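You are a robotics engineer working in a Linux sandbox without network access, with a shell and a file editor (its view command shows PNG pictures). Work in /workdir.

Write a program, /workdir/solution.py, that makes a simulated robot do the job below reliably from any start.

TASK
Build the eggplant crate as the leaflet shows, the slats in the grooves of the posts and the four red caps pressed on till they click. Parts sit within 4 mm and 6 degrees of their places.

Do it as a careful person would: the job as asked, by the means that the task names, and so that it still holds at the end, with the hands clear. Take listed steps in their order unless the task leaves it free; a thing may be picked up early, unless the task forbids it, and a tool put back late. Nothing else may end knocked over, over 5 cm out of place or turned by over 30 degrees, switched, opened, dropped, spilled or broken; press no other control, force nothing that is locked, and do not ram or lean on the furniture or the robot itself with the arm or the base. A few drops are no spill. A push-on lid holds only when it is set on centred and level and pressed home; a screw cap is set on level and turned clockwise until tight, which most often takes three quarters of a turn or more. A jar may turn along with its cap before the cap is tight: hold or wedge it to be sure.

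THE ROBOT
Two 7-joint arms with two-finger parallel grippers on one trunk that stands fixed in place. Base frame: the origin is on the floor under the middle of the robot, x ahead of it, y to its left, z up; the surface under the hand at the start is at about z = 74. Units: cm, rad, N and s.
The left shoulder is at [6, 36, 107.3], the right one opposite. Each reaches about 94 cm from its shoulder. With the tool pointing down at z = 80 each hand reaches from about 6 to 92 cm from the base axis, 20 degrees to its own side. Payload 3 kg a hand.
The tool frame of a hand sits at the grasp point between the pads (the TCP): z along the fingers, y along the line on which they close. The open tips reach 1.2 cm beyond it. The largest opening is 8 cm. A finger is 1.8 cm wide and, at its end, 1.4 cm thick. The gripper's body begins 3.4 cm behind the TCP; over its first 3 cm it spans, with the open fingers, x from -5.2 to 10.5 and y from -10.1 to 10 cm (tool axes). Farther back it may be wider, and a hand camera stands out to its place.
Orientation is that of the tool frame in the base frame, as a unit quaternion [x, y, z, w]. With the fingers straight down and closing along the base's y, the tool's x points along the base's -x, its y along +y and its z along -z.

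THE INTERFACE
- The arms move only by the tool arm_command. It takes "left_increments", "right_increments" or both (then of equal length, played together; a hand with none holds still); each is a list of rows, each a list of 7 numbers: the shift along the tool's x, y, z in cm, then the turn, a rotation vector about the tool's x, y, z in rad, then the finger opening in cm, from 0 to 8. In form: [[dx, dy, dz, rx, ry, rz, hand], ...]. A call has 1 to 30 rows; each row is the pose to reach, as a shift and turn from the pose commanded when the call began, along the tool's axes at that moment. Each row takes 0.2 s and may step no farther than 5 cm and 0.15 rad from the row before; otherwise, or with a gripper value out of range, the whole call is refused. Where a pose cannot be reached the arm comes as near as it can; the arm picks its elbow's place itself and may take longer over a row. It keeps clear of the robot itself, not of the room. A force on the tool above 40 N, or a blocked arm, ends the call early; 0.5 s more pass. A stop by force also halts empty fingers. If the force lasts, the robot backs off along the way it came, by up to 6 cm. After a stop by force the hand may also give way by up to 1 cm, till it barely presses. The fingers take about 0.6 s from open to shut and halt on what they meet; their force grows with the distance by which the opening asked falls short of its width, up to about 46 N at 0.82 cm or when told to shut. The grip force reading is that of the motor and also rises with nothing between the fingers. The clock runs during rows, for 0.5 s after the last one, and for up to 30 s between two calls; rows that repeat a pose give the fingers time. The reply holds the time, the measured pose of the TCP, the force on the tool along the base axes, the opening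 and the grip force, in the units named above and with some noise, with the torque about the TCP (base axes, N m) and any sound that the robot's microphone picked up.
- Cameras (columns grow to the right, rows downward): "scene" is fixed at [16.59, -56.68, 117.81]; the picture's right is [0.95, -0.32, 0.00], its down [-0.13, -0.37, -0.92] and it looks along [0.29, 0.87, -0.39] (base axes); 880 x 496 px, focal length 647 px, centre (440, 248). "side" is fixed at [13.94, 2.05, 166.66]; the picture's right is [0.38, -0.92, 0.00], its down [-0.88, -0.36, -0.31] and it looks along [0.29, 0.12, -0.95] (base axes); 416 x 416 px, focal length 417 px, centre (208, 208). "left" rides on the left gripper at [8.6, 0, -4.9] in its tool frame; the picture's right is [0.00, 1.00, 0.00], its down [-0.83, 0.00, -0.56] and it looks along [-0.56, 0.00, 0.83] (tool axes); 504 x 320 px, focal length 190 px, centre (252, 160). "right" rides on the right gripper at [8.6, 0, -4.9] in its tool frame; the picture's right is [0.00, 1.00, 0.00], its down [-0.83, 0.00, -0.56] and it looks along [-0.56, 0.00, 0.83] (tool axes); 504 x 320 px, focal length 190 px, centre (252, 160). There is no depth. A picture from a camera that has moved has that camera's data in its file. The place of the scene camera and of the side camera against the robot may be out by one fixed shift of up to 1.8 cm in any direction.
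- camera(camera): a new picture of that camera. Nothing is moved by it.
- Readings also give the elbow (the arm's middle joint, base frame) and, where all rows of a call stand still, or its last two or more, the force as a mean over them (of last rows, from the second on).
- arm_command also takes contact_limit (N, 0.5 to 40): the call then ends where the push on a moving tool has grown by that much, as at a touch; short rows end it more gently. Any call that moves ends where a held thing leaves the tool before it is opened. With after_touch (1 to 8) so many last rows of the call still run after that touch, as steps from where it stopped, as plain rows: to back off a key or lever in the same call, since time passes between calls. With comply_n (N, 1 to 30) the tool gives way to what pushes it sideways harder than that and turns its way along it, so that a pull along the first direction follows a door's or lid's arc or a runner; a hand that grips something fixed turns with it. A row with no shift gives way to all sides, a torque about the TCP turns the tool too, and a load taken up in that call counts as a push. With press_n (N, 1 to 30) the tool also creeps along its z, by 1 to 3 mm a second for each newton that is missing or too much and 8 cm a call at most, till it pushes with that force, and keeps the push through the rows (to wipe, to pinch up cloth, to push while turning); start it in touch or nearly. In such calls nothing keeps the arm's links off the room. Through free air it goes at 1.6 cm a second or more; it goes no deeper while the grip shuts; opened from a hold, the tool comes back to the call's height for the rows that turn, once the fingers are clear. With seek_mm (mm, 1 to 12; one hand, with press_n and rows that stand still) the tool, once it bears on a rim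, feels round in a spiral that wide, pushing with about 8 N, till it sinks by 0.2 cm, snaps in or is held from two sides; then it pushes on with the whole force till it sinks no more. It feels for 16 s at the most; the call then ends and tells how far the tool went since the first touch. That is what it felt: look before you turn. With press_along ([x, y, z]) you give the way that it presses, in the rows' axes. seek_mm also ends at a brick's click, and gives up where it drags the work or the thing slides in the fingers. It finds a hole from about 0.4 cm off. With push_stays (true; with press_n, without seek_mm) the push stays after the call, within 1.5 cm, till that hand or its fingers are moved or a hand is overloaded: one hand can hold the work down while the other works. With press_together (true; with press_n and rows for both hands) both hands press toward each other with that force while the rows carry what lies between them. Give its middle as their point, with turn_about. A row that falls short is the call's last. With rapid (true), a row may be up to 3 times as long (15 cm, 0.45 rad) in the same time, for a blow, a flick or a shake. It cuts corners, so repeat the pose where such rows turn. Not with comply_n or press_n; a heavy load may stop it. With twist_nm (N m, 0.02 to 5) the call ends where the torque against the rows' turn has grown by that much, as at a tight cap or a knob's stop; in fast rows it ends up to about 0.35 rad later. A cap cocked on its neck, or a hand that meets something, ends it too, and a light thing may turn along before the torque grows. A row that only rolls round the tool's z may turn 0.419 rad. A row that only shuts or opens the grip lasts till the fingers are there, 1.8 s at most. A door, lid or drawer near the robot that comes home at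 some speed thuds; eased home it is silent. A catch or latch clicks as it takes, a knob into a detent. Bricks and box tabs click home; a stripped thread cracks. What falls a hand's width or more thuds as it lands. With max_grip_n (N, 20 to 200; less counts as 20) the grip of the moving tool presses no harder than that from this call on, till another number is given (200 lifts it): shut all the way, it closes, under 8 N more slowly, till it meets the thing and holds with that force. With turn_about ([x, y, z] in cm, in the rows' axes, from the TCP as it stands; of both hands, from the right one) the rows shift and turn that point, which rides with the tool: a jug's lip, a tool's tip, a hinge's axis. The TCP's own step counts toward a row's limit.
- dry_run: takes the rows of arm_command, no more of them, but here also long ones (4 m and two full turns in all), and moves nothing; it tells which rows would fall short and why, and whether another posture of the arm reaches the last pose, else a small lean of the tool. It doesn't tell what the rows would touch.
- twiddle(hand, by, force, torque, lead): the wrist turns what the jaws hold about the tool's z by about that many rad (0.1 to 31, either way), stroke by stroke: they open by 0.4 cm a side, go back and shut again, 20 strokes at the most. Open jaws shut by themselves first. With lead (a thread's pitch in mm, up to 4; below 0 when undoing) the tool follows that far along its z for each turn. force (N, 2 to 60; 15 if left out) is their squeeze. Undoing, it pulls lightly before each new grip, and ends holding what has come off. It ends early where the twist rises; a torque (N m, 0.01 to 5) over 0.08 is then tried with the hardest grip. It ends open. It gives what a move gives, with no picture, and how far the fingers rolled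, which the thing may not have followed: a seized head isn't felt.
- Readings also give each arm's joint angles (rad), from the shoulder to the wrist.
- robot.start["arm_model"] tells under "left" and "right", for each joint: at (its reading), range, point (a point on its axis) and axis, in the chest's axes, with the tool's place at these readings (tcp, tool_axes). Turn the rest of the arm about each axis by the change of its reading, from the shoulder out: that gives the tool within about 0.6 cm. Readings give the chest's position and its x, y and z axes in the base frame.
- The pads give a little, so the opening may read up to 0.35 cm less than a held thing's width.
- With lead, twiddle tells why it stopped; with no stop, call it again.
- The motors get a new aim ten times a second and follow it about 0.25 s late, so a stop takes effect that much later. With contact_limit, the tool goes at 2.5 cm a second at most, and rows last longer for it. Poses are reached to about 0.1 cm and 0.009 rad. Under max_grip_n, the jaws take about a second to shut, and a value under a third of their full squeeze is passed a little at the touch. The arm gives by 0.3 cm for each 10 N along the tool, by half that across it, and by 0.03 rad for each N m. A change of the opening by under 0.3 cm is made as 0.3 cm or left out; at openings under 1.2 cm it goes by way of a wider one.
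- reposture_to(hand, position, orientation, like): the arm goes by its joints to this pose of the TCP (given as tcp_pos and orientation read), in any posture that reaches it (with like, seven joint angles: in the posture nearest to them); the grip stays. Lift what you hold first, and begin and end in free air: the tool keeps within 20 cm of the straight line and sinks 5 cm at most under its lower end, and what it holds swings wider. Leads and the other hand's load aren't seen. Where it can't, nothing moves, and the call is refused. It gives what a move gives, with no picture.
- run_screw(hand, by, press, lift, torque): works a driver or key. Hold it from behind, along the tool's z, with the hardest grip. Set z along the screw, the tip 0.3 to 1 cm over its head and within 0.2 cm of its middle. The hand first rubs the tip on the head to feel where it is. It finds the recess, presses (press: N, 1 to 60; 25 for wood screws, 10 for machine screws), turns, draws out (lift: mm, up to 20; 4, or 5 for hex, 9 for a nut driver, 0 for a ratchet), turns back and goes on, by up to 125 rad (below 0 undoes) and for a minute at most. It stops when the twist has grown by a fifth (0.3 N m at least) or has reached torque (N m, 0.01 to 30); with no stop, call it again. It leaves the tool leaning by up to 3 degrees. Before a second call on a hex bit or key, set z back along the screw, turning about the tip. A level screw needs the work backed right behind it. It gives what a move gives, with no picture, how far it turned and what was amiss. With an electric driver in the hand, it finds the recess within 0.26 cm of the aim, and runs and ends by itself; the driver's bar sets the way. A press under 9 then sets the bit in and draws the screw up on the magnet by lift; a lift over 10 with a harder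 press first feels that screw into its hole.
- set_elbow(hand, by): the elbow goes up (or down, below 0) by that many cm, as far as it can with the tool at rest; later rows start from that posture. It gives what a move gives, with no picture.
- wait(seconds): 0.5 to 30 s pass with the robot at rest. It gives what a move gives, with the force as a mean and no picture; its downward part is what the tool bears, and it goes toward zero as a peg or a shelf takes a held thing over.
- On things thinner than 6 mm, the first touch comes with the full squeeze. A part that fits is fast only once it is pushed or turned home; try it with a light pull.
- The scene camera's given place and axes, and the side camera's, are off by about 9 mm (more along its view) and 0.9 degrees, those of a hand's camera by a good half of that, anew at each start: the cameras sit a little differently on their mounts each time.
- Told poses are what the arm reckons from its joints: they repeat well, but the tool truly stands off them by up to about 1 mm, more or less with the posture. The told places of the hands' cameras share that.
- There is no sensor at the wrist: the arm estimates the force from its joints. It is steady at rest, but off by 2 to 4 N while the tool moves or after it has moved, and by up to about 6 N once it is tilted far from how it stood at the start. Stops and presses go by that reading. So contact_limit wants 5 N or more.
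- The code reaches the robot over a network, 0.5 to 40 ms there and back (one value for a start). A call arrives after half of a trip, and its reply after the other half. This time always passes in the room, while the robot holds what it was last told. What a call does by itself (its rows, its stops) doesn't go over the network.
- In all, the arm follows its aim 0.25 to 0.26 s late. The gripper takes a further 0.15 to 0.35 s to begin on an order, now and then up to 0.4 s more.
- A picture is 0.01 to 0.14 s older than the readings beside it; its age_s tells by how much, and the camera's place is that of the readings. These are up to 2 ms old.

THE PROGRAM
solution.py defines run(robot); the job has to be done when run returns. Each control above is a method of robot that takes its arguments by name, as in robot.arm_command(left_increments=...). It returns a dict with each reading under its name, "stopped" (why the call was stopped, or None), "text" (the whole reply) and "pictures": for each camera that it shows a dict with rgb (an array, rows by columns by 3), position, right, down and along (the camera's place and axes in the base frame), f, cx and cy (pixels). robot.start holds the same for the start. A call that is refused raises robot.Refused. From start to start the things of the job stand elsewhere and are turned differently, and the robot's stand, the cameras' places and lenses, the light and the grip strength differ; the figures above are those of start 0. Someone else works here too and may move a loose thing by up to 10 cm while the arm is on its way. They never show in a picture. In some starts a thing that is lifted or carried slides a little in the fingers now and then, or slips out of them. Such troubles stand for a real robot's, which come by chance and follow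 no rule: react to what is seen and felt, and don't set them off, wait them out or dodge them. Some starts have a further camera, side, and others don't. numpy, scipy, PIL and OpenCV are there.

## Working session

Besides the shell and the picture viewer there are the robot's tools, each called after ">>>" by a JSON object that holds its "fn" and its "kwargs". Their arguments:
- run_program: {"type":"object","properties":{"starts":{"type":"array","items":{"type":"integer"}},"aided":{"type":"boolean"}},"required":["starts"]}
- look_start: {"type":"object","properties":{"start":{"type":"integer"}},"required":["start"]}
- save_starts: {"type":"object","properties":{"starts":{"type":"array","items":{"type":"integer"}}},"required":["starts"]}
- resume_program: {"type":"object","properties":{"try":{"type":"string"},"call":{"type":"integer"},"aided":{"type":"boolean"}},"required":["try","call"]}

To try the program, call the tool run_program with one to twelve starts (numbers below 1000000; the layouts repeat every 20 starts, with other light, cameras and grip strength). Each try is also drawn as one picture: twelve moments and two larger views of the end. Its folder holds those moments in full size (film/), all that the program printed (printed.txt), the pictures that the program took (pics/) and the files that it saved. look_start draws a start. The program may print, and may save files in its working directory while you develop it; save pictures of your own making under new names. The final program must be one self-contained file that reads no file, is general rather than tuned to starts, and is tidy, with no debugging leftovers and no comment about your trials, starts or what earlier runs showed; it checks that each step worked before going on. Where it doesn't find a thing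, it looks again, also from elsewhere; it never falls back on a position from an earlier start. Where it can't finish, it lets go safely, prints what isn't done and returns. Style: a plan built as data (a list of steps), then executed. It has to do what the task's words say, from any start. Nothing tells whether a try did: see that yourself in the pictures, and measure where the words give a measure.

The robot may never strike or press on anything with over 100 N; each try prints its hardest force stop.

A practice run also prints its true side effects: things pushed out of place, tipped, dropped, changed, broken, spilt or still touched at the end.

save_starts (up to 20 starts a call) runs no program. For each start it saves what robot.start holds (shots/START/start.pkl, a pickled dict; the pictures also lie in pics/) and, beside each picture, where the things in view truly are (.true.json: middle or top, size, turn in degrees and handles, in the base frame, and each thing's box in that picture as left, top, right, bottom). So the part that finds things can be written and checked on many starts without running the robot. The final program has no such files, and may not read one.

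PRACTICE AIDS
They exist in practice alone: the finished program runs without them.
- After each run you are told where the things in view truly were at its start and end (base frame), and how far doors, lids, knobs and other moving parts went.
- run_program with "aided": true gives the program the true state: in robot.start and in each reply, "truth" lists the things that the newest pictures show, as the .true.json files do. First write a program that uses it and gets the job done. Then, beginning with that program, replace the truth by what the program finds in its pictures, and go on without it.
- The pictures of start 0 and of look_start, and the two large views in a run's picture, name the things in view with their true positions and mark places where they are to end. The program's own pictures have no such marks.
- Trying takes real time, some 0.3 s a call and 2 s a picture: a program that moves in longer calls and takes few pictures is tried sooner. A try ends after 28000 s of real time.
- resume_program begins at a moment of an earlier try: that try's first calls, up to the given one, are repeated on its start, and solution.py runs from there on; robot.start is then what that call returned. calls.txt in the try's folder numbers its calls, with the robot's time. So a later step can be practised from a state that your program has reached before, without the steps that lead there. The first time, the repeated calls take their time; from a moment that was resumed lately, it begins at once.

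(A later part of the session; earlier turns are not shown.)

```bash
cd /workdir && sed -n 1,480p parts/g_job.py
```

```text
# ------------------------------------------------------------------ knowing what is where

IN_RACK = (0.2, 0.2, 0.03, 0.02, 0.02, 0.05)
IN_SOCKET = (0.06, 0.06, 0.01, 0.005, 0.005, 0.04)
ROCKING = (0.03, 0.03, 0.05, 0.02, 0.02, 0.02)
AS_GRIPPED = (0.5, 0.05, 0.5, 0.005, 0.012, 0.01)
IN_HAND = (0.5, 0.05, 0.5, 0.005, 0.1, 0.01)
IN_HAND_ROUGHLY = (0.5, 0.2, 0.5, 0.2, 0.1, 0.1)
ON_TABLE = (1.0, 1.0, 0.02, 0.005, 0.005, 0.2)
LOOSE = (0.5, 0.5, 0.5, 0.15, 0.15, 0.15)
FREE = (0.3, 0.3, 0.3, 0.05, 0.05, 0.05)
STILL = (0.1, 0.1, 0.1, 0.01, 0.01, 0.01)

PARKED = tool_pose(42, -42, 106, 50, -10)
HIGH_UP = [tool_pose(44, 18, 110, 0, 20), tool_pose(60, 18, 110, 0, 15)]
HOVER = 2.2                             # a load is measured this far over where it first meets its seat
ALL_ROUND = ((0, 10), (65, 20), (-60, 5), (-120, 10), (-180, 25))


class Scene:
    """The two arms, and what they have seen."""

    def __init__(self, robot):
        self.wall = np.array([0, 1.0, 52.0])        # its normal, and how far it is from the origin
        self.left, self.right = Arm(robot, 'left', self.wall), Arm(robot, 'right', self.wall)
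        self.left.other, self.right.other = self.right, self.left
        self.fixtures = {}          # floor, racks and leaflet by kind
        self.parts = []
        self.base = {}              # part -> the floor or rack that it stands in
        self.homes = {}             # slat rack -> where it stood at first
        self.seated = {}            # seat's name -> part
        self.edge = 45.0            # the x at which the table begins
        self.asides = itertools.cycle((0, -1, 1))       # a look that is repeated is taken from elsewhere
        self.level = TABLE          # the height that the hands keep above, higher while parts may lie anywhere
        self.surveyed = False
        self.unsure = False         # whether things may have moved since they were last looked at
        self.doubted = []           # posts that did not show in their sockets

    def things(self, without=()):
        return [thing for thing in [*self.fixtures.values(), *self.parts] if thing not in without]

    def relief(self, *without):
        vice = [self.right.hand] if self.right.load else []
        return Relief(self.things((*without, self.left.load)) + vice, self.wall, self.level)

    def with_contents(self, thing):
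        return [thing] + [part for part in self.parts if self.base.get(part) is thing]

    def with_riders(self, rack):
        """A rack with all that stands in it or lies on it."""
        half, loose = rack.shape.corners[:, :2].max(0), [part for part in self.parts if part not in self.base and part is not self.right.load]
        return self.with_contents(rack) + [part for part in loose if (abs(apply(inv(rack.pose), part.middle)[:2]) < half).all()]

    def missing(self):
        return [kind for kind, (count, _) in KIT.items() for _ in range(count - sum(part.kind == kind for part in self.parts))]

    def in_crate(self, part):
        return (abs(apply(inv(self.fixtures['floor'].pose) @ part.pose, part.shape.points)[:, :2]) < (10.7, 7.4)).all(1).any()

    def on_table(self, points):
        """Whether something with these points lies safely on the free part of the table."""
        return points[:, 0].mean() > self.edge + 3 and 0 < (self.wall[2] - points[:, :2] @ self.wall[:2]).min() < WORK_WIDTH

    def astray(self, part):
        """Whether a part is anywhere but in a rack, in its seat or, if it is a cap, upright beside the crate."""
        return part not in self.base and (part.kind != 'cap' or lean_of(part.pose) > 10 or self.in_crate(part))

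    def seat_pose(self, seat):
        """Where the seat is now: slats and caps go by the posts as these truly stand."""
        pose = self.fixtures[seat.base].pose @ seat.pose if seat.base else seat.pose
        posts = [self.seated[name].pose for name in seat.posts if name in self.seated]
        if len(posts) == 1 and seat.kind == 'cap':
            return posts[0] @ shift(z=POST_HEIGHT - CAP_DEPTH)
        if len(posts) == 2:
            a, b = (apply(inv(pose) @ post, (0, 0, POST_HEIGHT)) for post in posts)
            return pose @ upright(*(a + b)[:2] / 2, 0, np.degrees(np.arctan((b - a)[1] / (b - a)[0])))
        return pose

    def upon(self, seat):
        """The filled seats whose parts are held by the part in this seat, or lie on it."""
        later = [other for other in SEATS[SEATS.index(seat) + 1:] if other.name in self.seated and other.posts]
        return [other for other in later if seat.name in other.posts or set(other.posts) <= set(seat.posts)]

    def resting_on(self, part):
        return [self.seated[other.name] for seat in SEATS if self.seated.get(seat.name) is part for other in self.upon(seat)]

    def pinned(self, part):
        """Whether a part can't have left its seat: it is a cap that has clicked, or another part keeps it there."""
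        return (part.kind == 'cap' and part in self.seated.values()) or (self.resting_on(part) and part not in self.doubted)

    def is_open(self, seat):
        return seat.name not in self.seated and set(seat.posts) <= set(self.seated)

    def sits_in(self, part, seat):
        middle = shift(*part.shape.middle)
        gaps = [apart(self.seat_pose(seat) @ stance @ twirl @ middle, part.pose @ middle) for stance in seat.stances for twirl in seat.turns]
        near = any(distance < 0.35 and angle < 5.5 for distance, angle in gaps)
        return part.kind == seat.kind and near and not (seat in SEATS and is_askew(part))

    # ---- looking

    def view_of(self, arm, point, distance, yaw, pitch):
        """A picture of the point from about this far and this way round, or None if the hand can't get there."""
        relief, axes = self.relief(), tool_pose(0, 0, 0, yaw, pitch)
        goal = shift(*(point - apply(axes @ MOUNT, (0, 0, distance)))) @ axes
        hand, inward = arm.outline(8), unit(np.array([50, 20 * arm.sign]) - goal[:2, 3])
        for way in range(0, 15, 2):
            pose = shift(*way * inward) @ goal
            pose = raised(pose, max(relief.rise(apply(pose, hand), 2.5) + 2.5, 0))
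            if arm.ease(pose) > 0.2 and relief.wall_gap(apply(pose, hand)) > 2.5 and arm.get_to(pose, relief, 8):
                return arm.look()
        return None

    def views_of(self, arm, point, distance, angles=ALL_ROUND, aside=0):
        return [view for view in [self.view_of(arm, point, distance, yaw + 20 * aside, pitch) for yaw, pitch in angles] if view]

    def watch(self):
        """Brings the right hand's camera to where it sees the left hand's load from the side."""
        arm, relief, load = self.right, self.relief(), self.left.load
        options = []
        for yaw, distance in itertools.product(range(0, 111, 10), (22, 25, 28, 31, 35)):
            axes = tool_pose(0, 0, 0, yaw, -35)
            pose = shift(*(load.middle - 1.5 * UP - apply(axes @ MOUNT, (0, 0, distance)))) @ axes
            options.append((distance / (abs(axes[:3, 0] @ self.left.pose[:3, 1]) + 0.3) + 0.05 * abs(yaw - 70), pose))
        with suppress(Trouble):
            for _, pose in sorted(options, key=lambda option: option[0]) if not arm.load else ():
                roomy = arm.ease(pose) > 0.2 and relief.rise(apply(pose, arm.outline(8)), 1.5) < -2
                if roomy and arm.gap_to_other([raised(pose, z) for z in (0, 5, 10)], 8) > 3 and arm.get_to(pose, relief, 8, berth=2.5):
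                    return

    def best_of(self, views, things, poses, play, reaches=(3, 2), far=0, pivot=None):
        """Fits things as one body, starting with the first at each of the poses; keeps the fit that the views bear out best."""
        pivot = shift(*things[0].shape.middle * (play in (LOOSE, FREE, STILL))) if pivot is None else pivot
        group, tried = Group(things, play, things[0].pose @ pivot), []
        for pose in poses:
            group.move_to(pose @ pivot)
            group.origin = group.pivot
            fit(views, [group], self.things(), reaches, far=far)
            share, length = support(views, things, self.things(), creases=True)
            share *= play != LOOSE or things[0].kind not in KIT or self.could_lie(things[0])
            tried.append(((share - 0.6) * length if share > 0.6 else share - 1, share, group.pivot))
        _, share, pose = max(tried, key=lambda result: result[0])
        group.move_to(pose)
        return share

    def refine(self, views, part):
        """Measures a part in its rack; a post may face any of four ways."""
        turns = QUARTERS if part.kind == 'post' else (0,)
        return self.best_of(views, [part], [part.pose @ turn('z', angle) for angle in turns], IN_RACK)

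    def locate(self, views, fixture):
        """Measures the floor or a rack with what stands in it, and tries round about if it isn't where it was thought to be."""
        things, pose = self.with_contents(fixture), fixture.pose
        share = self.best_of(views, things, [pose], STANDING, (4, 4, 3, 2), 8)
        for enough, steps, yaw_step in ((0.72, (0,), 3), (0.68, (0, -1.5, 1.5), 8), (0.45, range(-9, 10, 3), 8)):
            if share < enough:
                poses = [shift(x, y) @ pose @ turn('z', yaw) for x in steps for y in steps for yaw in (0, -yaw_step, yaw_step)]
                share = self.best_of(views, things, [fixture.pose] + poses, STANDING, (4, 3, 2), 12)

    def locate_leaflet(self, views):
        """Measures the leaflet, whose printed frame and long lower edge are easily mistaken."""
        leaflet = self.fixtures['leaflet']
        for across, along, yaws in (((0,), range(-18, 19, 2), (0,)), ((0, -0.8, 0.8), (0, -0.8, 0.8), (0, -2.5, 2.5))):
            poses = [leaflet.pose @ shift(x, y) @ turn('z', yaw) for x in across for y in along for yaw in yaws]
            share = self.best_of(views, [leaflet], poses, STANDING, (6, 4, 3, 2))
        if share < 0.55:
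            raise Trouble('the leaflet cannot be made out')

    def track(self, views, fixture):
        things = self.with_contents(fixture)
        fit(views, [Group(things, STANDING)], self.things(), (4, 3, 2), far=8)
        if support(views, things, self.things())[0] < (0.5 if fixture.kind in RACKS else 0.72):
            self.locate(views, fixture)
        if support(views, things, self.things())[0] < 0.5:
            raise Trouble(f'the {fixture.kind} is not where it was')

    def stands_flat(self, fixture):
        """Whether a look shows that the floor or a rack still stands on the table."""
        things, before = self.with_contents(fixture), fixture.pose
        share = self.best_of([self.left.look()], things, [before], LOOSE, (6, 4, 3, 2), 10)
        risen = apply(fixture.pose, fixture.shape.corners)[:, 2].max() - apply(before, fixture.shape.corners)[:, 2].max()
        Group(things, RIGID).move_to(before)
        return share > 0.55 and risen < 0.8

    def side_view(self, fixture):
        """A picture from the right hand, with its camera's place set by the fixture."""
        view = self.right.look()
        view.lens = copy.copy(view.lens)
        fit([view], [Group(self.with_contents(fixture), RIGID)], self.things(), (4, 3, 2), view.lens, 6)
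        return view

    def measure_posts(self, views, posts):
        """Measures posts in their sockets, and checks that they are there: a slat that jams can draw one out."""
        fit(views, [Group([post], IN_SOCKET) for post in posts], self.things(), (2, 2))
        self.doubted = [post for post in posts for share, length in [support(views, [post], self.things())] if share < 0.52 and length > 60]
        if self.doubted:
            raise Trouble('a post does not show in its socket')

    def measure_load(self, own, side, firm):
        """Measures how the load sits in the fingers, from the hand's own view and from the side."""
        arm = self.left
        part, pivot, play = arm.load, inv(arm.hold), IN_HAND if firm else IN_HAND_ROUGHLY
        if self.best_of([own, side], [part], [part.pose], AS_GRIPPED if firm else play, (3, 2), 0, pivot) < 0.8:
            slides = [turn(axis, angle) for axis in ('y' if firm else 'xy') for angle in (0, *range(-51, 52, 6))]
            slides += [shift(x, 0, z) for x in (-0.6, 0, 0.6) for z in (-0.6, 0, 0.6)]
            first = part.pose
            self.best_of([own, side], [part], [own.tool @ slide @ arm.hold for slide in slides], play, (4, 3, 2), 8, pivot)
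            self.best_of([own, side], [part], [first, part.pose], AS_GRIPPED if firm else play, (3, 2), 0, pivot)
        arm.hold = inv(own.tool) @ part.pose

    # ---- the first look round

    def survey(self):
        if self.surveyed:
            return
        self.right.go(PARKED)
        self.right.trail, self.parts, self.base, views, aside = [], [], {}, [], next(self.asides)
        for pose in HIGH_UP:
            self.left.go(shift(y=7 * aside) @ pose, opening=8)
            views.append(self.left.look())
        balance(views)
        likely = self.find_fixtures(views)
        floor = self.fixtures['floor']
        views += self.views_of(self.left, floor.pose[:3, 3], 22, ((0, 0), (70, 25), (-90, 0), (-180, 25), (-135, 0), (-45, 30)))
        for kind in RACKS:
            views += self.views_of(self.left, self.fixtures[kind].pose[:3, 3], 24, [(-20, 15)])
        if calibrate(views, [Group([floor], STANDING)], self.things()) < 0.7:
            raise Trouble('the floor cannot be made out')
        for kind in RACKS:
            rack, *parts = self.with_contents(self.fixtures[kind])
            self.best_of(views, [rack, *parts], likely[kind], STANDING, (4, 4, 3, 2), 8)
            self.locate(views, rack)
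            if np.mean([self.refine(views, part) for part in parts]) < 0.7:
                raise Trouble(f'the {kind} cannot be made out')
        self.locate_leaflet(views)
        overhead = Overhead(views)
        self.wall[:], self.edge = overhead.wall(self.fixtures['long rack'].pose[1, 3] + 5), overhead.near_edge()
        self.homes = {self.fixtures[kind]: self.fixtures[kind].pose for kind in ('long rack', 'short rack')}
        for cap in self.unknown_caps(views):
            self.settle(views, cap)
            self.parts.append(cap)
        self.calibrate_right()
        self.surveyed = True

    def calibrate_right(self):
        rack = self.fixtures['short rack']
        self.left.travel(tool_pose(42, 34, 104), self.relief())
        views = self.views_of(self.right, rack.pose[:3, 3], 24, ((0, 0), (130, 20), (70, -20)))
        groups = [Group(self.with_contents(self.fixtures[kind]), RIGID) for kind in ('short rack', 'floor')]
        calibrate(views, groups, self.things())
        self.right.retrace()

    def find_fixtures(self, views):
        """Finds floor, racks and leaflet roughly. Gives for each the likeliest poses."""
        overhead, likely = Overhead(views), {}
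        free = np.ones(overhead.grid.shape[:2], bool)
        for kind, look in LOOKS.items():
            allowed = free
            if kind == 'leaflet':
                way = overhead.grid - self.fixtures['floor'].pose[:2, 3]
                allowed = (way[..., 0] > 5) & (way[..., 0] < 35) & (abs(way[..., 1]) < 25)
            likely[kind] = [pose for _, pose in overhead.search(look, allowed)]
            pose = likely[kind][0]
            self.fixtures[kind] = Thing(kind, pose)
            free = free & (np.linalg.norm(overhead.grid - pose[:2, 3], axis=2) > 10)
            for held, place in RACKS.get(kind, []):
                self.parts.append(Thing(held, pose @ place))
                self.base[self.parts[-1]] = self.fixtures[kind]
        self.wall[:] = overhead.wall(self.fixtures['long rack'].pose[1, 3] + 5)
        return likely

    def unknown_caps(self, views):
        """Finds by their colour the caps, other than those known, that stand on the table or on the plate of the posts' rack."""
        leaflet = self.fixtures['leaflet']
        for view in views:
            _, _, stats, centres = cv2.connectedComponentsWithStats((colours(view)['red'] > 0.5).astype(np.uint8))
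            for area, centre in zip(stats[1:, cv2.CC_STAT_AREA], centres[1:]):
                spot = view.on_level(centre, TABLE + 1.2)
                size = area * (apply(inv(view.pose), spot)[2] / view.focal) ** 2
                caps = [part for part in self.parts if part.kind == 'cap']
                known = view.covered(spot[None], [leaflet, *caps])[0] or any(np.linalg.norm(cap.middle - spot) < 2.6 for cap in caps)
                cap, poses = Thing('cap', np.eye(4)), [upright(*spot[:2], TABLE + 0.1, yaw) for yaw in (0, 30, 60)]
                if 4 < size < 30 and not known and self.best_of(views, [cap], poses, LOOSE, (8, 6, 4, 3, 2)) > 0.55:
                    yield cap

    def settle(self, views, cap):
        """Sets a cap that stands nearly upright level on what is under it, unless the views speak against that."""
        if lean_of(cap.pose) < 12:
            leaning, share = cap.pose, support(views, [cap], self.things(), creases=True)[0]
            under = Relief(self.things([cap]), self.wall).rise(np.array([[*cap.pose[:2, 3], 0]]), 0)
            if self.best_of(views, [cap], [upright(*cap.pose[:2, 3], under, yaw_of(cap.pose))], STANDING) < share - 0.06 and lean_of(leaning) > 5:
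                cap.pose = leaning

    # ---- looking again after a mishap

    def take_stock(self):
        """Checks that all is still where it was, and finds again what isn't."""
        arm, spot, aside = self.left, np.r_[self.left.pose[:2, 3], TABLE + 2], next(self.asides) if self.missing() else 0
        risen = arm.go(raised(arm.aim, np.clip(104 - arm.aim[2, 3], 0, 6)), 1.5)
        self.right.retrace()
        if not risen:
            self.level = TABLE
            arm.travel(HIGH_UP[0], self.relief())
        self.level = TABLE + 14
        views = self.views_of(arm, spot, 26)
        for pose in HIGH_UP[:0 if self.right.load else 2]:
            arm.travel(pose, self.relief(), 8)
            views.append(arm.look())
        self.drop_absent(views)
        for fixture in [None, *(self.fixtures[kind] for kind in ('floor', *RACKS))]:
            if self.missing():
                more = self.views_of(arm, fixture.middle, 28, aside=aside) if fixture else []
                self.search(more + views[-2:] if more else views)
        self.level, found = TABLE, len(self.parts)
        for part in sorted(self.parts, key=lambda part: (part.kind != 'post', part.middle[2])):
            if self.astray(part) and part is not self.right.load:
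                self.inspect(part)
        self.find_wedged(views)
        self.unsure = len(self.parts) < found

    def top_of(self, views, post):
        """Where the views show the top of a post that stands in its socket, and may be pushed aside."""
        before = post.pose
        self.best_of(views, [post], [before @ turn('x', a) @ turn('y', b) for a in (0, -2, 2, 4) for b in (0, -4, -2, 2)], ROCKING)
        top, post.pose = apply(post.pose, (0, 0, POST_HEIGHT)), before
        return top

    def find_wedged(self, views):
        """A slat whose end has missed its groove pushes its posts apart. It counts as loose."""
        for seat in SEATS:
            slat = self.seated.get(seat.name)
            if slat and seat.kind.endswith('slat') and not self.pinned(slat):
                posts = [self.seated[name] for name in seat.posts]
                tops, feet = [self.top_of(views, post) for post in posts], [post.pose[:3, 3] for post in posts]
                if np.linalg.norm(np.subtract(*tops)) > np.linalg.norm(np.subtract(*feet)) + 0.55:
                    self.note_loose(slat)

    def still_there(self, views, part):
        """How well the views bear out that a part is where it was."""
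        before, middle, seated = part.pose, shift(*part.shape.middle), part in self.seated.values()
        leans = (0, -10, 10) if self.base.get(part) in self.homes else (0,)
        poses = leanings(part.kind, before) if seated else [before @ turn('x', lean) for lean in leans]
        share = self.best_of(views, [part], poses, FREE) * (not (seated and is_askew(part)))
        distance, angle = apart(before @ middle, part.pose @ middle)
        part.pose = before
        return share * (distance < 0.35 and angle < 6 and not (part.kind == 'cap' and is_reversed(views, part, self.things())))

    def drop_absent(self, views):
        """Measures floor and racks anew, and forgets the parts that aren't where they were."""
        for kind in ('floor', *RACKS):
            self.locate(views, self.fixtures[kind])
        near_crate = []
        for part in sorted(self.parts, key=lambda part: -part.pose[2, 3]):
            if part is self.right.load or self.pinned(part):
                continue
            share, enough = self.still_there(views, part), 0.62
            if part in self.seated.values() and share < 0.7:
                near_crate = near_crate or self.views_of(self.left, self.fixtures['floor'].middle + 3 * UP, 25)
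                share, enough = self.still_there(near_crate or views, part), 0.55
            if share < enough:
                self.forget(part)

    def note_seated(self, views, part, seat):
        self.base[part], in_crate = self.fixtures[seat.base], seat in SEATS
        if in_crate:
            self.seated[seat.name] = part
        pose = min((self.seat_pose(seat) @ twirl for twirl in seat.turns), key=lambda pose: apart(pose, part.pose)[1])
        poses = [pose] if part.kind == 'post' else [self.seat_pose(seat) @ stance for stance in seat.stances]
        self.best_of(views, [part], poses, IN_SOCKET if in_crate else IN_RACK)

    def note_loose(self, part):
        loose = [part, *self.resting_on(part)]
        self.base = {other: base for other, base in self.base.items() if other not in loose}
        self.seated = {name: other for name, other in self.seated.items() if other not in loose}

    def forget(self, part):
        self.parts.remove(part)
        self.note_loose(part)

    def search(self, views):
        """Searches the views for the missing parts; if there are several, each once more with the others in their places."""
        wanted = [Thing(kind, np.eye(4)) for kind in self.missing()]
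        for part in wanted * min(len(wanted), 2):
            poses = [part.pose] if part in self.parts else []
            self.parts = [other for other in self.parts if other is not part]
            poses += self.vacancies(part) + poses_along(edge_cloud(views, self.things(), KIT[part.kind][1]), part.kind, self.things())
            poses += [cap.pose for cap in self.unknown_caps(views)] if part.kind == 'cap' else []
            if poses and self.best_of(views, [part], poses, LOOSE, (4, 3, 2, 2)) > 0.55 and self.orient(views, part) > 0.68:
                self.parts.append(part)
                if part.kind == 'cap':
                    self.settle(views, part)

    def vacancies(self, part, within=np.inf):
        """The poses of the empty seats in the crate that the part could be in, as far as they are this near to it."""
        seats = [seat for seat in SEATS if seat.kind == part.kind and self.is_open(seat)]
        poses = [pose for seat in seats for pose in leanings(part.kind, self.seat_pose(seat))]
        return [pose for pose in poses if np.linalg.norm(apply(pose, part.shape.middle) - part.middle) < within
                and overlap(part.shape, pose, self.things([part])) < 0.4]

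    def orient(self, views, part):
        """Tries the ways in which a part could lie that look nearly the same. Gives how well the views bear it out."""
        share = self.best_of(views, [part], [part.pose @ twirl for twirl in MISTAKABLE[part.kind]], LOOSE, (3, 3, 2))
        if part.kind == 'cap' and is_reversed(views, part, self.things()):
            self.best_of(views, [part], [part.pose @ turns_of('cap', (0,), (180,))[0]], FREE)
        return share

    def could_lie(self, part):
        """Whether a part rests on something other than the leaflet, and doesn't reach into anything."""
        gap = -depth_in(self.things([part, self.fixtures['leaflet']]), apply(part.pose, part.shape.points)).max()
        return gap < 1.0 and overlap(part.shape, part.pose, self.things([part])) < 0.4

    def inspect(self, part):
        """Measures a stray part from near by; it may turn out to have fallen into a seat."""
        views = self.views_of(self.left, part.middle, 19)
        self.best_of(views, [part], [part.pose] + self.vacancies(part, 2), LOOSE, (4, 3, 2), 6)
        if self.orient(views, part) < 0.62:
            self.forget(part)
            return
        for seat in SEATS + rack_seats(part.kind):
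            if part.kind != 'cap' and self.is_open(seat) and self.sits_in(part, seat):
                self.note_seated(views, part, seat)


# ------------------------------------------------------------------ the job

Choice = namedtuple('Choice', 'cost part grip seat twirl', defaults=(np.inf, None, None, None, None))


class Job(Scene):
    def __init__(self, robot):
        super().__init__(robot)
        self.misses = []            # tool poses at which taking or setting has failed of late
        self.firm = True            # whether the left hand's load sits square in the fingers

    # ---- choosing

    def failed_before(self, tool):
        """What speaks against a tool pose at or near which things have failed; after twice it isn't tried again."""
        times = sum(np.exp(-distance / 3 - angle / 15) for distance, angle in (apart(tool, T) for T in self.misses))
        return 8 * times if times < 1.5 else np.inf

    def destination(self, part, grip, seats, relief, limit=np.inf):
        """The best of the seats for a part that is held in this way."""
        best, yaw, corners = Choice(limit), coordinates(part.pose @ grip.tool)[3], hand_shape(round(grip.width + 1.2, 1)).corners
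        for seat in [seat for seat in seats if seat.cost < limit and (grip.firm or not seat.base)]:
            pose = self.seat_pose(seat)
            for twirl in seat.turns:
                put = pose @ twirl @ grip.tool
                possible = seat.cost < best.cost and (corners @ put[2, :3]).min() + put[2, 3] + seat.may_fall > TABLE + 0.2
                cost = seat.cost + strain(self.left, put, seat.entry + HOVER) + self.failed_before(put) if possible else np.inf
                if cost < best.cost:
                    cost += abs(wrap(coordinates(put)[3] - yaw)) / 180 + seat.release(relief, put, grip.width + 1.2)[0]
                if cost < best.cost:
                    best = Choice(cost, part, grip, seat, twirl)
        return best

    def choose(self, parts, seats, any_grip=False):
        """The best way to take one of the parts and bring it to one of the seats."""
        best = Choice()
        for part in parts:
            relief = self.relief(part)
            burden = 10 * relief.buries(part)
            for grip in loose_grips(part, self.relief()) if any_grip else GRIPS[part.kind]:
                if burden + grip.cost >= best.cost:
                    break
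                take = part.pose @ grip.approach
                cost, held = burden + grip.cost + tightness(relief, apply(take, hand_skin(grip.opening))), take @ inv(grip.tool)
                if part in self.base and lean_of(held) > 7.5:
                    cost += tightness(relief, apply(righted(held) @ grip.tool, hand_skin(grip.width))) / 3 if lean_of(held) < 13 else np.inf
                if cost < best.cost and part.shape.depth(apply(grip.tool, BODY_SKIN)).max() < -0.4:
                    cost += strain(self.left, take, 7, 14) + self.failed_before(take)
                    choice = self.destination(part, grip, seats, relief, best.cost - cost) if cost < best.cost else Choice()
                    if choice.part:
                        best = choice._replace(cost=cost + choice.cost)
        return best

    def spare_seats(self, part):
        """Where a part can be put for the time being."""
```

```bash
cd /workdir && sed -n 481,950p parts/g_job.py
```

```text
        relief, seats = self.relief(part), []
        for seat in rack_seats(part.kind):
            points = apply(self.seat_pose(seat), part.shape.points)
            if self.relief(part, self.fixtures[seat.base]).rise(points, 0.5) < 0 and not (part in self.base and self.sits_in(part, seat)):
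                seats.append(seat)
        if part.kind in ('long slat', 'short slat', 'divider') and not self.right.load:
            seats += [Vice(part.kind, roll) for roll in (-90, -60, -120, -30)]
        for spot in [*relief.free_spots(part.shape.radius + 0.5, self.edge)] or relief.free_spots(3, self.edge, 6):
            for seat in table_seats(part.kind, spot):
                points = apply(seat.pose, part.shape.points)
                if part.kind == 'post':
                    again = seat.pose @ tool_pose(0, 0, 8.0, 0, -45)
                    seat.cost += min(tightness(relief, apply(raised(again, 0.6), hand_skin(3.7))) + strain(self.left, again), 12)
                if relief.rise(points, 0.25) < 0.1 and relief.wall_gap(points) > 0.25 and points[:, 0].min() > self.edge - 1:
                    seats.append(seat)
        return seats

    def ways_round(self, start, goal):
        """Two short ways (lists of x, y) from pose to pose that lead round the crate's front rather than over or behind it."""
        floor, ways = self.fixtures['floor'].pose, []
        behind = 0, 4 * np.sign(apply(inv(floor), self.fixtures['leaflet'].middle)[1])
        corners = [apply(floor, (a * 15, b * 12, 0)) for a, b in CORNERS]
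        for stops in itertools.chain(*(itertools.permutations(corners, count) for count in range(3))):
            ends = apply(inv(floor), [start[:3, 3], *stops, goal[:3, 3]])[:, :2]
            legs = [np.linspace(a, b, 30)[:, None] - behind for a, b in zip(ends, ends[1:])]
            over = [(abs(leg) < np.add(CORNER, [(-1, 3), (2, 6)])).all(2).sum(1).mean() for leg in legs]
            ways.append((np.linalg.norm(np.diff(ends, axis=0), axis=1) @ (1 + 2 * np.array(over)), [stop[:2] for stop in stops]))
        return [stops for _, stops in sorted(ways, key=lambda way: way[0])[:2]]

    # ---- taking and setting parts

    def grasp(self, thing, grip):
        """Looks at the thing from just over it and shuts the fingers on it. Gives its pose in the tool frame."""
        arm = self.left
        self.right.retrace()
        self.misses.append(thing.pose @ grip.approach)
        arm.travel(raised(thing.pose @ grip.approach, 5), self.relief(), grip.opening, onward=5)
        views, before = [arm.look()], thing.pose
        if thing.kind in RACKS:
            self.track(views, thing)
        elif thing in self.base:
            self.track(views, self.base[thing])
            self.refine(views, thing)
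        elif self.astray(thing):
            self.best_of(views, [thing], [before], STILL)
        else:
            self.best_of(views, [thing], [before], ON_TABLE, (4, 4, 3, 2), 12)
        if thing is not self.right.load and support(views, [thing], self.things())[0] < 0.48:
            thing.pose = before
            raise Trouble(f'the {thing.kind} is not where it was')
        goal = arm.true_to(thing.pose @ grip.approach)
        above, lowest = raised(goal, 3), raised(goal, -0.5 * grip.shallow)
        if not arm.move(line(arm.aim, above, 1.0) + [above] + line(above, lowest, 0.5), contact_limit=8):
            if not grip.shallow or arm.pose[2, 3] > goal[2, 3] + 0.15:
                raise Trouble(f'the fingers met something beside the {thing.kind}')
            arm.go(raised(arm.aim, 0.06))
        error = untwist(inv(arm.pose) @ thing.pose @ grip.approach)
        arm.grip(0)
        if arm.width < 0.45 or (grip.firm and abs(arm.width - grip.width) > 0.35):
            arm.grip(grip.opening)
            raise Trouble(f'the fingers missed the {thing.kind}')
        self.misses.pop()
        return twist(error * (1, 0, 1, 0, 1, 0)) @ inv(grip.tool)

    def take(self, part, grip):
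        """Lifts a part, and sets it down again if it is jammed so that the crate or a rack comes along."""
        arm, spot = self.left, apply(part.pose @ grip.tool, [(0, 0, 0)]) * (1, 1, 0) + (0, 0, TABLE + 0.3)
        tipped = part in self.base and lean_of(part.pose) > 7.5
        under = [rack for rack in self.homes if (tipped or self.astray(part)) and depth_in([rack], spot)[0] > 0]
        under = [] if self.right.load else under + [self.fixtures['floor']] * int(self.in_crate(part))
        arm.hold = self.grasp(part, grip)
        arm.load, self.firm, self.unsure = part, grip.firm, self.unsure or self.astray(part)
        self.note_loose(part)
        if self.right.load:
            self.right.load = None
            self.right.grip(2.6)
            self.right.go(VICE @ shift(z=-12), 2.0)
            self.right.trail = [PARKED]
            self.right.retrace()
        if tipped:
            arm.go(righted(arm.aim @ arm.hold) @ inv(arm.hold), 0.2)
        start = arm.aim
        arm.go(raised(start, 2.5), 0.6)
        if not all(self.stands_flat(fixture) for fixture in under):
            arm.go(start, 0.3, contact_limit=8)
            self.misses.append(start)
            self.let_go()
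            raise Trouble(f'the {part.kind} is jammed')

    def let_go(self):
        """Opens the left hand and draws it up, at first along the faces of its fingers."""
        arm = self.left
        arm.load = None
        arm.grip(min(round(arm.width, 1) + 1.2, 8))
        clear = shift(*3 * unit(UP - arm.aim[2, 1] * arm.aim[:3, 1])) @ arm.aim
        arm.move(line(arm.aim, clear, 1.5) + line(clear, raised(clear, 3), 1.5))

    def line_up(self, seat, twirl):
        """Brings the load over its seat and measures both, once more if it has turned in the fingers. Gives the tool's goal."""
        arm, base = self.left, self.fixtures[seat.base or 'floor']
        for _ in range(3):
            hold = arm.hold
            over = raised(self.seat_pose(seat) @ twirl @ inv(hold), seat.entry + HOVER)
            ways = self.ways_round(arm.aim, over) if seat.kind != 'post' else ()
            arm.travel(over, self.relief(), ways=ways, onward=seat.entry + HOVER - seat.may_fall)
            self.watch()
            own = arm.look()
            if seat.base:
                self.track([own], base)
            side = self.side_view(base) if seat.base else self.right.look()
            if seat.posts:
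                self.measure_posts([own, side], [self.seated[name] for name in seat.posts])
            self.measure_load(own, side, self.firm)
            if apart(hold, arm.hold)[1] < 6:
                return self.seat_pose(seat) @ twirl @ inv(arm.hold)
            self.right.retrace()
        raise Trouble(f'the {seat.kind} does not stay put in the fingers')

    def lower_into(self, seat, twirl):
        """Lowers the load into its seat. False if it stuck on the way, and has been lifted off again."""
        arm, put = self.left, self.line_up(seat, twirl)
        relief, opening = self.relief(), round(arm.width + 1.2, 1)
        height = seat.release(relief, put, opening)[1]
        if seat in SEATS and relief.rise(apply(raised(put, height), hand_skin(opening)), 0.125) > 0.15:
            raise Trouble(f'the hand has no room to set the {seat.kind} in')
        way = max(seat.ways_in(self.seat_pose(seat), put), key=lambda way: (arm.ease(way[0]), arm.gap_to_other(way[:1], 0)))
        way = [raised(T, max(put[2, 3] + height - T[2, 3], 0)) for T in way]
        arm.go(arm.true_to(way[0]), 0.5)
        *way, goal = (arm.true_to(T) for T in [*way, raised(put, height)])
        poses = line(arm.aim, way[0]) + [T for a, b in zip(way, way[1:]) for T in line(a, b, 0.15)] + line(way[-1], goal, 0.5)
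        arm.move(poses, contact_limit=9)

        def stuck():
            return seat.base and not arm.clicked and arm.pose[2, 3] - goal[2, 3] > (0.55 if seat.kind == 'cap' else 0.4)

        if stuck() and seat.kind in ('post', 'cap'):
            arm.move([arm.aim], press_n=12, seek_mm=3, press_along=arm.downward)
        if not stuck():
            return True
        arm.go(raised(way[0], 4), 0.5)
        self.measure_load(arm.look(), self.side_view(self.fixtures[seat.base]), self.firm)
        self.right.retrace()
        self.unsure = True
        return False

    def press_home(self):
        """Presses the held cap down, harder by steps, till it clicks."""
        arm = self.left
        if not arm.clicked:
            arm.move([arm.aim] * 10, press_n=30, press_along=arm.downward)
        if not arm.clicked:
            arm.go(raised(arm.aim, -0.6), 0.04, contact_limit=6)
        if not arm.clicked:
            arm.go(raised(arm.aim, -0.6), 0.2)
        return arm.clicked

    def set_in(self, seat, twirl):
        """Puts the load in the seat, and checks that it stays there. A post that was set in from the side is looked at from above."""
        arm, part = self.left, self.left.load
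        if not any(self.lower_into(seat, twirl) for _ in range(3)):
            raise Trouble(f'the {seat.kind} does not go in')
        if seat.kind == 'cap' and seat.base and not self.press_home():
            raise Trouble('the cap did not click')
        self.let_go()
        part.pose = self.seat_pose(seat) @ twirl
        if not seat.base or (part.kind == 'post' and lean_of(arm.pose) < 155):
            self.unsure = True
            return
        views = [arm.look()]
        if part.kind != 'cap':
            self.track(views, self.fixtures[seat.base])
            views.append(self.side_view(self.fixtures[seat.base]))
            share = self.best_of(views, [part], [pose @ twirl for pose in leanings(part.kind, self.seat_pose(seat))], FREE)
            if share < 0.6 or (seat in SEATS and not self.sits_in(part, seat)):
                raise Trouble(f'the {seat.kind} does not sit right')
        self.note_seated(views, part, seat)

    def hand_over(self, seat, twirl):
        """Gives the load to the right hand, which turns it on edge."""
        left, right, part = self.left, self.right, self.left.load
        right.retrace()
        left.travel(seat.pose @ twirl @ inv(left.hold), self.relief(), ways=self.ways_round(left.aim, seat.pose))
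        right.go(seat.tool @ shift(z=-12))
        self.measure_load(left.look(), right.look(), self.firm)
        left.go(left.true_to(seat.pose @ twirl @ inv(left.hold)), 1.0)
        right.go(seat.tool @ shift(z=-4), 2.0, opening=2.6)
        if not right.go(right.true_to(seat.tool), 0.5, contact_limit=8):
            raise Trouble(f'the right hand met the {part.kind}')
        right.grip(0)
        if abs(right.width - 0.7) > 0.3:
            right.grip(2.6)
            raise Trouble(f'the right hand missed the {part.kind}')
        right.load, right.hold = part, inv(seat.tool) @ seat.pose @ twirl
        self.let_go()
        right.go(VICE)

    def bring(self, choice):
        """Carries out a choice. False if there is none."""
        if not choice.part:
            return False
        if not self.left.load:
            self.take(choice.part, choice.grip)
        try:
            (self.hand_over if isinstance(choice.seat, Vice) else self.set_in)(choice.seat, choice.twirl)
        finally:
            if self.left.load:
                self.misses.append(self.seat_pose(choice.seat) @ choice.twirl @ choice.grip.tool)
        return True

    # ---- making room

    def slide(self, thing, goals):
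        """Slides a rack over the table, or the divider along its slot, to the first of the goals for which the hand has room."""
        arm, moved = self.left, self.with_riders(thing) if thing.kind in RACKS else [thing]
        here, there = self.relief(*[thing][thing.kind in RACKS:]), self.relief(*moved)

        def cost(grip, pose, relief):
            return tightness(relief, apply(pose @ grip.tool, hand_skin(grip.opening))) + strain(arm, pose @ grip.tool, 10)

        def passes(grip, goal):
            return all(tightness(there, apply(T, hand_skin(grip.width))) < np.inf for T in line(thing.pose @ grip.tool, goal @ grip.tool, 1.0))

        grips = [(grip.cost + cost(grip, thing.pose, here) + self.failed_before(thing.pose @ grip.tool), grip) for grip in GRIPS[thing.kind]]
        grips = [(first, grip) for first, grip in grips if first < np.inf]
        for goal in goals if grips else ():
            options = sorted(((first + cost(grip, goal, there), grip) for first, grip in grips), key=lambda option: option[0])
            grip = next((grip for total, grip in options if total < np.inf and passes(grip, goal)), None)
            if grip:
                step = inv(thing.pose) @ goal
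                hold = self.grasp(thing, grip)
                arm.go(arm.true_to(thing.pose @ step @ inv(hold)), 0.4, contact_limit=15)
                Group(moved, RIGID).move_to(arm.pose @ hold)
                self.unsure |= moved != self.with_contents(thing)
                self.let_go()
                self.track([arm.look()], self.base.get(thing, thing))
                return True
        return False

    def shift_divider(self, parts, seat, limit):
        """Slides the divider half out of its slot, for it stands in the hand's way to the short slats."""
        rack = self.fixtures['short rack']
        for divider in [part for part in self.with_contents(rack) if part.kind == 'divider' and seat.kind == 'short slat']:
            start, relief, options = divider.pose, self.relief(rack, divider), []
            for x in (-4.6, 4.6):
                divider.pose = start @ shift(*(inv(start) @ rack.pose @ (x, 0, 0, 1))[:1])
                if relief.rise(apply(divider.pose, divider.shape.points), 0.5) < 0:
                    costs = [self.choose([part], [seat]).cost for part in parts]
                    options += [(np.minimum(costs, 20).sum(), divider.pose)] * int(min(costs) < limit - 1)
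            divider.pose = start
            return self.slide(divider, [goal for _, goal in sorted(options, key=lambda option: option[0])])
        return False

    def rack_goals(self, rack, *without):
        """The poses to which a rack can slide, the nearest first."""
        relief, foot, options = self.relief(*self.with_riders(rack), *without), rack.shape.points + 0.2 * UP, []
        for x, y, yaw in itertools.product(range(-6, 7, 2), range(-7, 8), (0, -10, 10, -20, 20)):
            way = [shift(k * x, k * y) @ rack.pose @ turn('z', k * yaw) for k in (0.35, 0.7, 1)]
            if all(relief.rise(points, 0.5) < 0 < relief.wall_gap(points) - 0.5 and self.on_table(points) for points in (apply(T, foot) for T in way)):
                options.append((np.hypot(x, y) + 0.12 * abs(yaw), way[-1]))
        return [goal for _, goal in sorted(options, key=lambda option: option[0])]

    def pull_away(self, part):
        """Slides a slat rack away from a part that lies near it or, if the part lies on it, from what bars the way there."""
        outline = cKDTree(apply(part.pose, part.shape.points)[:, :2])
        for rack in self.homes:
            def gap(pose):
                return min(outline.query(apply(pose, rack.shape.points)[:, :2])[0].min(), 7)
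            if part in self.with_riders(rack):
                return self.shift_rack(rack, {part: loose_grips(part, Relief(self.with_riders(rack), self.wall))[:30]})
            goals = [goal for goal in self.rack_goals(rack, part) if gap(goal) > gap(rack.pose) + 2] if gap(rack.pose) < 5 else []
            if self.slide(rack, sorted(goals, key=lambda goal: -gap(goal))):
                self.unsure = True
                return True
        return False

    def shift_rack(self, rack, grips):
        """Slides the rack a little, to where the hand has room to take more of some parts on it. grips: those for each part."""
        relief = self.relief(*self.with_riders(rack))

        def within_reach(goal):
            def roomy(part, grip):
                tool = goal @ inv(rack.pose) @ part.pose @ grip.approach
                return tightness(relief, apply(tool, hand_skin(grip.opening))) == 0 and self.left.ease(tool) > 0.2
            return sum(any(roomy(part, grip) for grip in grips[part]) for part in grips)

        goals, now = self.rack_goals(rack), within_reach(rack.pose)
        counts = sorted({len(grips), now + 1}, reverse=True)
        return self.slide(rack, (goal for count in counts if count > now for goal in goals if within_reach(goal) >= count))

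    def stroke(self, touch, way, force):
        """Sets the shut fingers down at a pose, and draws them through some level shifts. False if they met nothing there."""
        arm, self.unsure = self.left, True
        self.misses.append(touch)
        arm.travel(raised(touch, 3), self.relief(), 0, onward=3)
        if arm.go(raised(touch, -1.5), 0.4, contact_limit=7):
            return False
        arm.move([T @ arm.aim for T in way], press_n=force, press_along=arm.downward)
        return True

    def drag(self, part, margin, flat=True):
        """Drags a part under the fingertips, this far clear of other things, till there is room to take it: lying flat, or as it is."""
        arm, relief, alone, after = self.left, self.relief(part), Relief([part], self.wall), lying(part) if flat else part
        points, hand, yaw = apply(part.pose, part.shape.points), hand_skin(0), heading(part)
        grips = loose_grips(after, Relief([after], self.wall))
        takes = [grip for grip in grips if grip.firm][:40:3] if flat else grips[:300:5]

        @lru_cache(maxsize=None)
        def clear(x, y):
            there = points + (x, y, 0)
            return self.on_table(there + (3 * (x > 0.5), 0, 0)) and relief.rise(there, margin if np.hypot(x, y) > 3 else 0) < 0.25

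        @lru_cache(maxsize=None)
        def roomy(x, y):
            there = shift(x, y) @ after.pose
            return (not flat or relief.rise(apply(there, part.shape.points), 0.5) < 0.1) and any(
                arm.ease(there @ grip.approach) > 0.6 and tightness(relief, apply(there @ grip.approach, hand_skin(grip.opening + 1))) == 0
                for grip in takes)

        for headroom, touch in itertools.product((14, 6), touches(part, alone)) if shortest_way(yaw, clear, roomy) else ():
            def passable(x, y):
                return clear(x, y) and strain(arm, shift(x, y) @ touch, 6) + tightness(relief, apply(shift(x, y) @ touch, hand)) < np.inf
            free = strain(arm, touch, 6, headroom) + tightness(relief, apply(touch, hand)) + self.failed_before(touch) < np.inf
            way = free and shortest_way(yaw, passable, roomy)
            if way:
                if self.stroke(touch, way, 10):
                    part.pose = shift(*(arm.pose - touch)[:2, 3]) @ part.pose
                return True
        return False

    def stand_up(self, slat):
        """Draws a slat that has tipped in its slot upright under the fingertips, for it leaves no room for a finger beside it."""
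        relief, standing = self.relief(slat), righted(slat.pose, 0)
        top, goal = (apply(pose, 2 * slat.shape.middle) for pose in (slat.pose, standing))
        way = [shift(*k * (goal - top)[:2]) for k in (0.2, 0.4, 0.6, 0.8, 1)]
        for touch in [shift(*(top - slat.middle)[:2]) @ touch for touch in touches(slat, Relief([slat], self.wall))]:
            cost = sum(strain(self.left, T, 6, 14) + tightness(relief, apply(T, hand_skin(0))) for T in (touch, way[-1] @ touch))
            if cost + self.failed_before(touch) < np.inf:
                if self.stroke(touch, way, 6):
                    slat.pose = standing
                return True
        return False

    def unbuild(self, stray):
        """Takes one of the parts of the crate that bar the hand's way to a stray part back to its rack."""
        def within_reach(without):
            return any(strain(self.left, stray.pose @ grip.approach, 7, 14) < np.inf for grip in loose_grips(stray, self.relief(*without)))

        capped = [('post', *name[1:]) for name in self.seated if name[0] == 'cap']
        slatted = [post for seat in SEATS if seat.name in self.seated for post in seat.posts]
        removable = [self.seated[seat.name] for seat in SEATS if seat.name in self.seated and not set(seat.posts) & set(capped)
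                     and not (seat.name in slatted and capped)]
        if within_reach([]) or not within_reach(removable):
            return False
        for part in list(removable):
            others = [other for other in removable if other is not part]
            removable = others if within_reach(others) else removable
        held = [seat for seat in SEATS if self.seated.get(seat.name) in removable][-1]
        part = self.seated[[held, *self.upon(held)][-1].name]
        return self.bring(self.choose([part], [seat for seat in self.spare_seats(part) if seat.base]))

    # ---- the steps

    def fetch(self, parts, seat):
        """Takes one of some awkwardly placed parts to the seat, back to its rack, or a step nearer to that."""
        def seats(part):
            barred = any(self.astray(other) and self.in_crate(other) for other in self.parts if other is not part)
            return [seat] * (part.kind == seat.kind and not barred) + self.spare_seats(part)

        return any(self.bring(self.choose([part], seats(part), any_grip=True)) for part in parts)

    def free(self, part):
        """Does one thing toward making room to take a stray part."""
        return self.drag(part, 0.5) or self.unbuild(part) or self.pull_away(part) or self.drag(part, 0) or self.drag(part, 0, flat=False)

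    def advance(self, seat):
        """Does one thing toward filling the seat: first of all it sees to the stray parts. False if nothing can be done."""
        strays = [part for part in self.parts if self.astray(part) and (part.kind != 'cap' or seat.kind == 'cap' or self.in_crate(part))]
        strays.sort(key=lambda part: (part.kind == 'post' and lean_of(part.pose) < 10, -part.middle[2]))
        if any(self.fetch([part], seat) or self.free(part) for part in strays):
            return True
        if any(self.in_crate(part) for part in strays):
            return False
        parts = [part for part in self.parts if part.kind == seat.kind and part not in self.seated.values() and not self.astray(part)]
        choice = self.choose(parts, [seat])
        if choice.cost > 7 and parts and seat.kind.endswith('slat'):
            easy = dict.fromkeys(parts, [grip for grip in GRIPS[seat.kind] if grip.cost < 0.6])
            if self.shift_divider(parts, seat, choice.cost) or self.shift_rack(self.base[parts[0]], easy):
                return True
        if self.bring(choice) or self.fetch(parts, seat) or any(self.free(part) for part in parts if part not in self.base):
            return True
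        return any(self.stand_up(part) for part in self.parts if self.base.get(part) in self.homes and lean_of(part.pose) > 7.5)

    def fit_part(self, seat):
        """Fills the seat, and before it any earlier one that has been emptied again."""
        if seat.name in self.seated:
            return
        for _ in range(14):
            if self.unsure and not self.right.load:
                self.take_stock()
            empty = [other for other in SEATS[:SEATS.index(seat) + 1] if other.name not in self.seated]
            if not empty:
                self.misses = []
                return
            if not self.advance(empty[0]):
                break
        self.misses = []
        raise Trouble(f'no {empty[0].kind} can be brought to its place')

    def restore_racks(self):
        for rack, home in self.homes.items():
            distance, angle = apart(rack.pose, home)
            if distance > 2.5 or angle > 15:
                goals = [(np.dot(apart(goal, home), (1, 0.2)), goal) for goal in self.rack_goals(rack)]
                self.slide(rack, [goal for off, goal in sorted(goals, key=lambda option: option[0]) if off < distance + 0.2 * angle - 1])

    def check_divider(self):
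        """Looks into the crate once more, for the divider may have tipped while the caps were pressed on."""
        floor, divider = self.fixtures['floor'], self.seated['divider', ]
        self.right.retrace()
        views = self.views_of(self.left, floor.middle + 3 * UP, 22, ALL_ROUND[:3])
        self.track(views, floor)
        if self.still_there(views, divider) < 0.55:
            self.note_loose(divider)
            raise Trouble('the divider does not stand upright')

    def clear_hands(self):
        self.right.retrace()
        self.left.travel(tool_pose(42, 25, 106), self.relief(), 8)

    def recover(self):
        """After a mishap: puts down what the left hand still holds, and looks at everything again."""
        arm, part = self.left, self.left.load
        if part:
            arm.go(raised(arm.aim, 3), 1.0)
            self.right.retrace()
            grip = Grip(inv(arm.hold), np.eye(4), arm.width, arm.width + 1.2, 0, self.firm)
            seats = [seat for seat in self.spare_seats(part) if not (self.firm and isinstance(seat, Vice))]
            if not self.bring(self.destination(part, grip, seats, self.relief())):
                raise Trouble(f'there is no place to put the {part.kind}')
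        if self.surveyed:
            self.take_stock()

    def give_up(self):
        """Sets down what the hands hold where they are, and tells what isn't done."""
        for arm in (self.left, self.right):
            with suppress(Trouble):
                if arm.load:
                    arm.go(raised(arm.aim, TABLE - arm.aim[2, 3]), 0.5, contact_limit=7)
                    arm.load = None
                    arm.grip(min(arm.width + 1.2, 8))
                    arm.go(raised(arm.aim, 12), 1.5)
        with suppress(Trouble):
            self.clear_hands()
        print('Not done:', ', '.join(seat.kind for seat in SEATS if seat.name not in self.seated) or 'clearing the hands')


def run(robot):
    job, mishaps, most_seated = Job(robot), 0, 0
    while mishaps < MAX_MISHAPS:
        try:
            if mishaps:
                job.recover()
            for name, *arguments in PLAN:
                getattr(job, name)(*arguments)
            return
        except (Trouble, robot.Refused) as trouble:
            print('Mishap:', trouble)
            mishaps = 1 if len(job.seated) > most_seated else mishaps + 1
            most_seated = max(most_seated, len(job.seated))
    job.give_up()
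```

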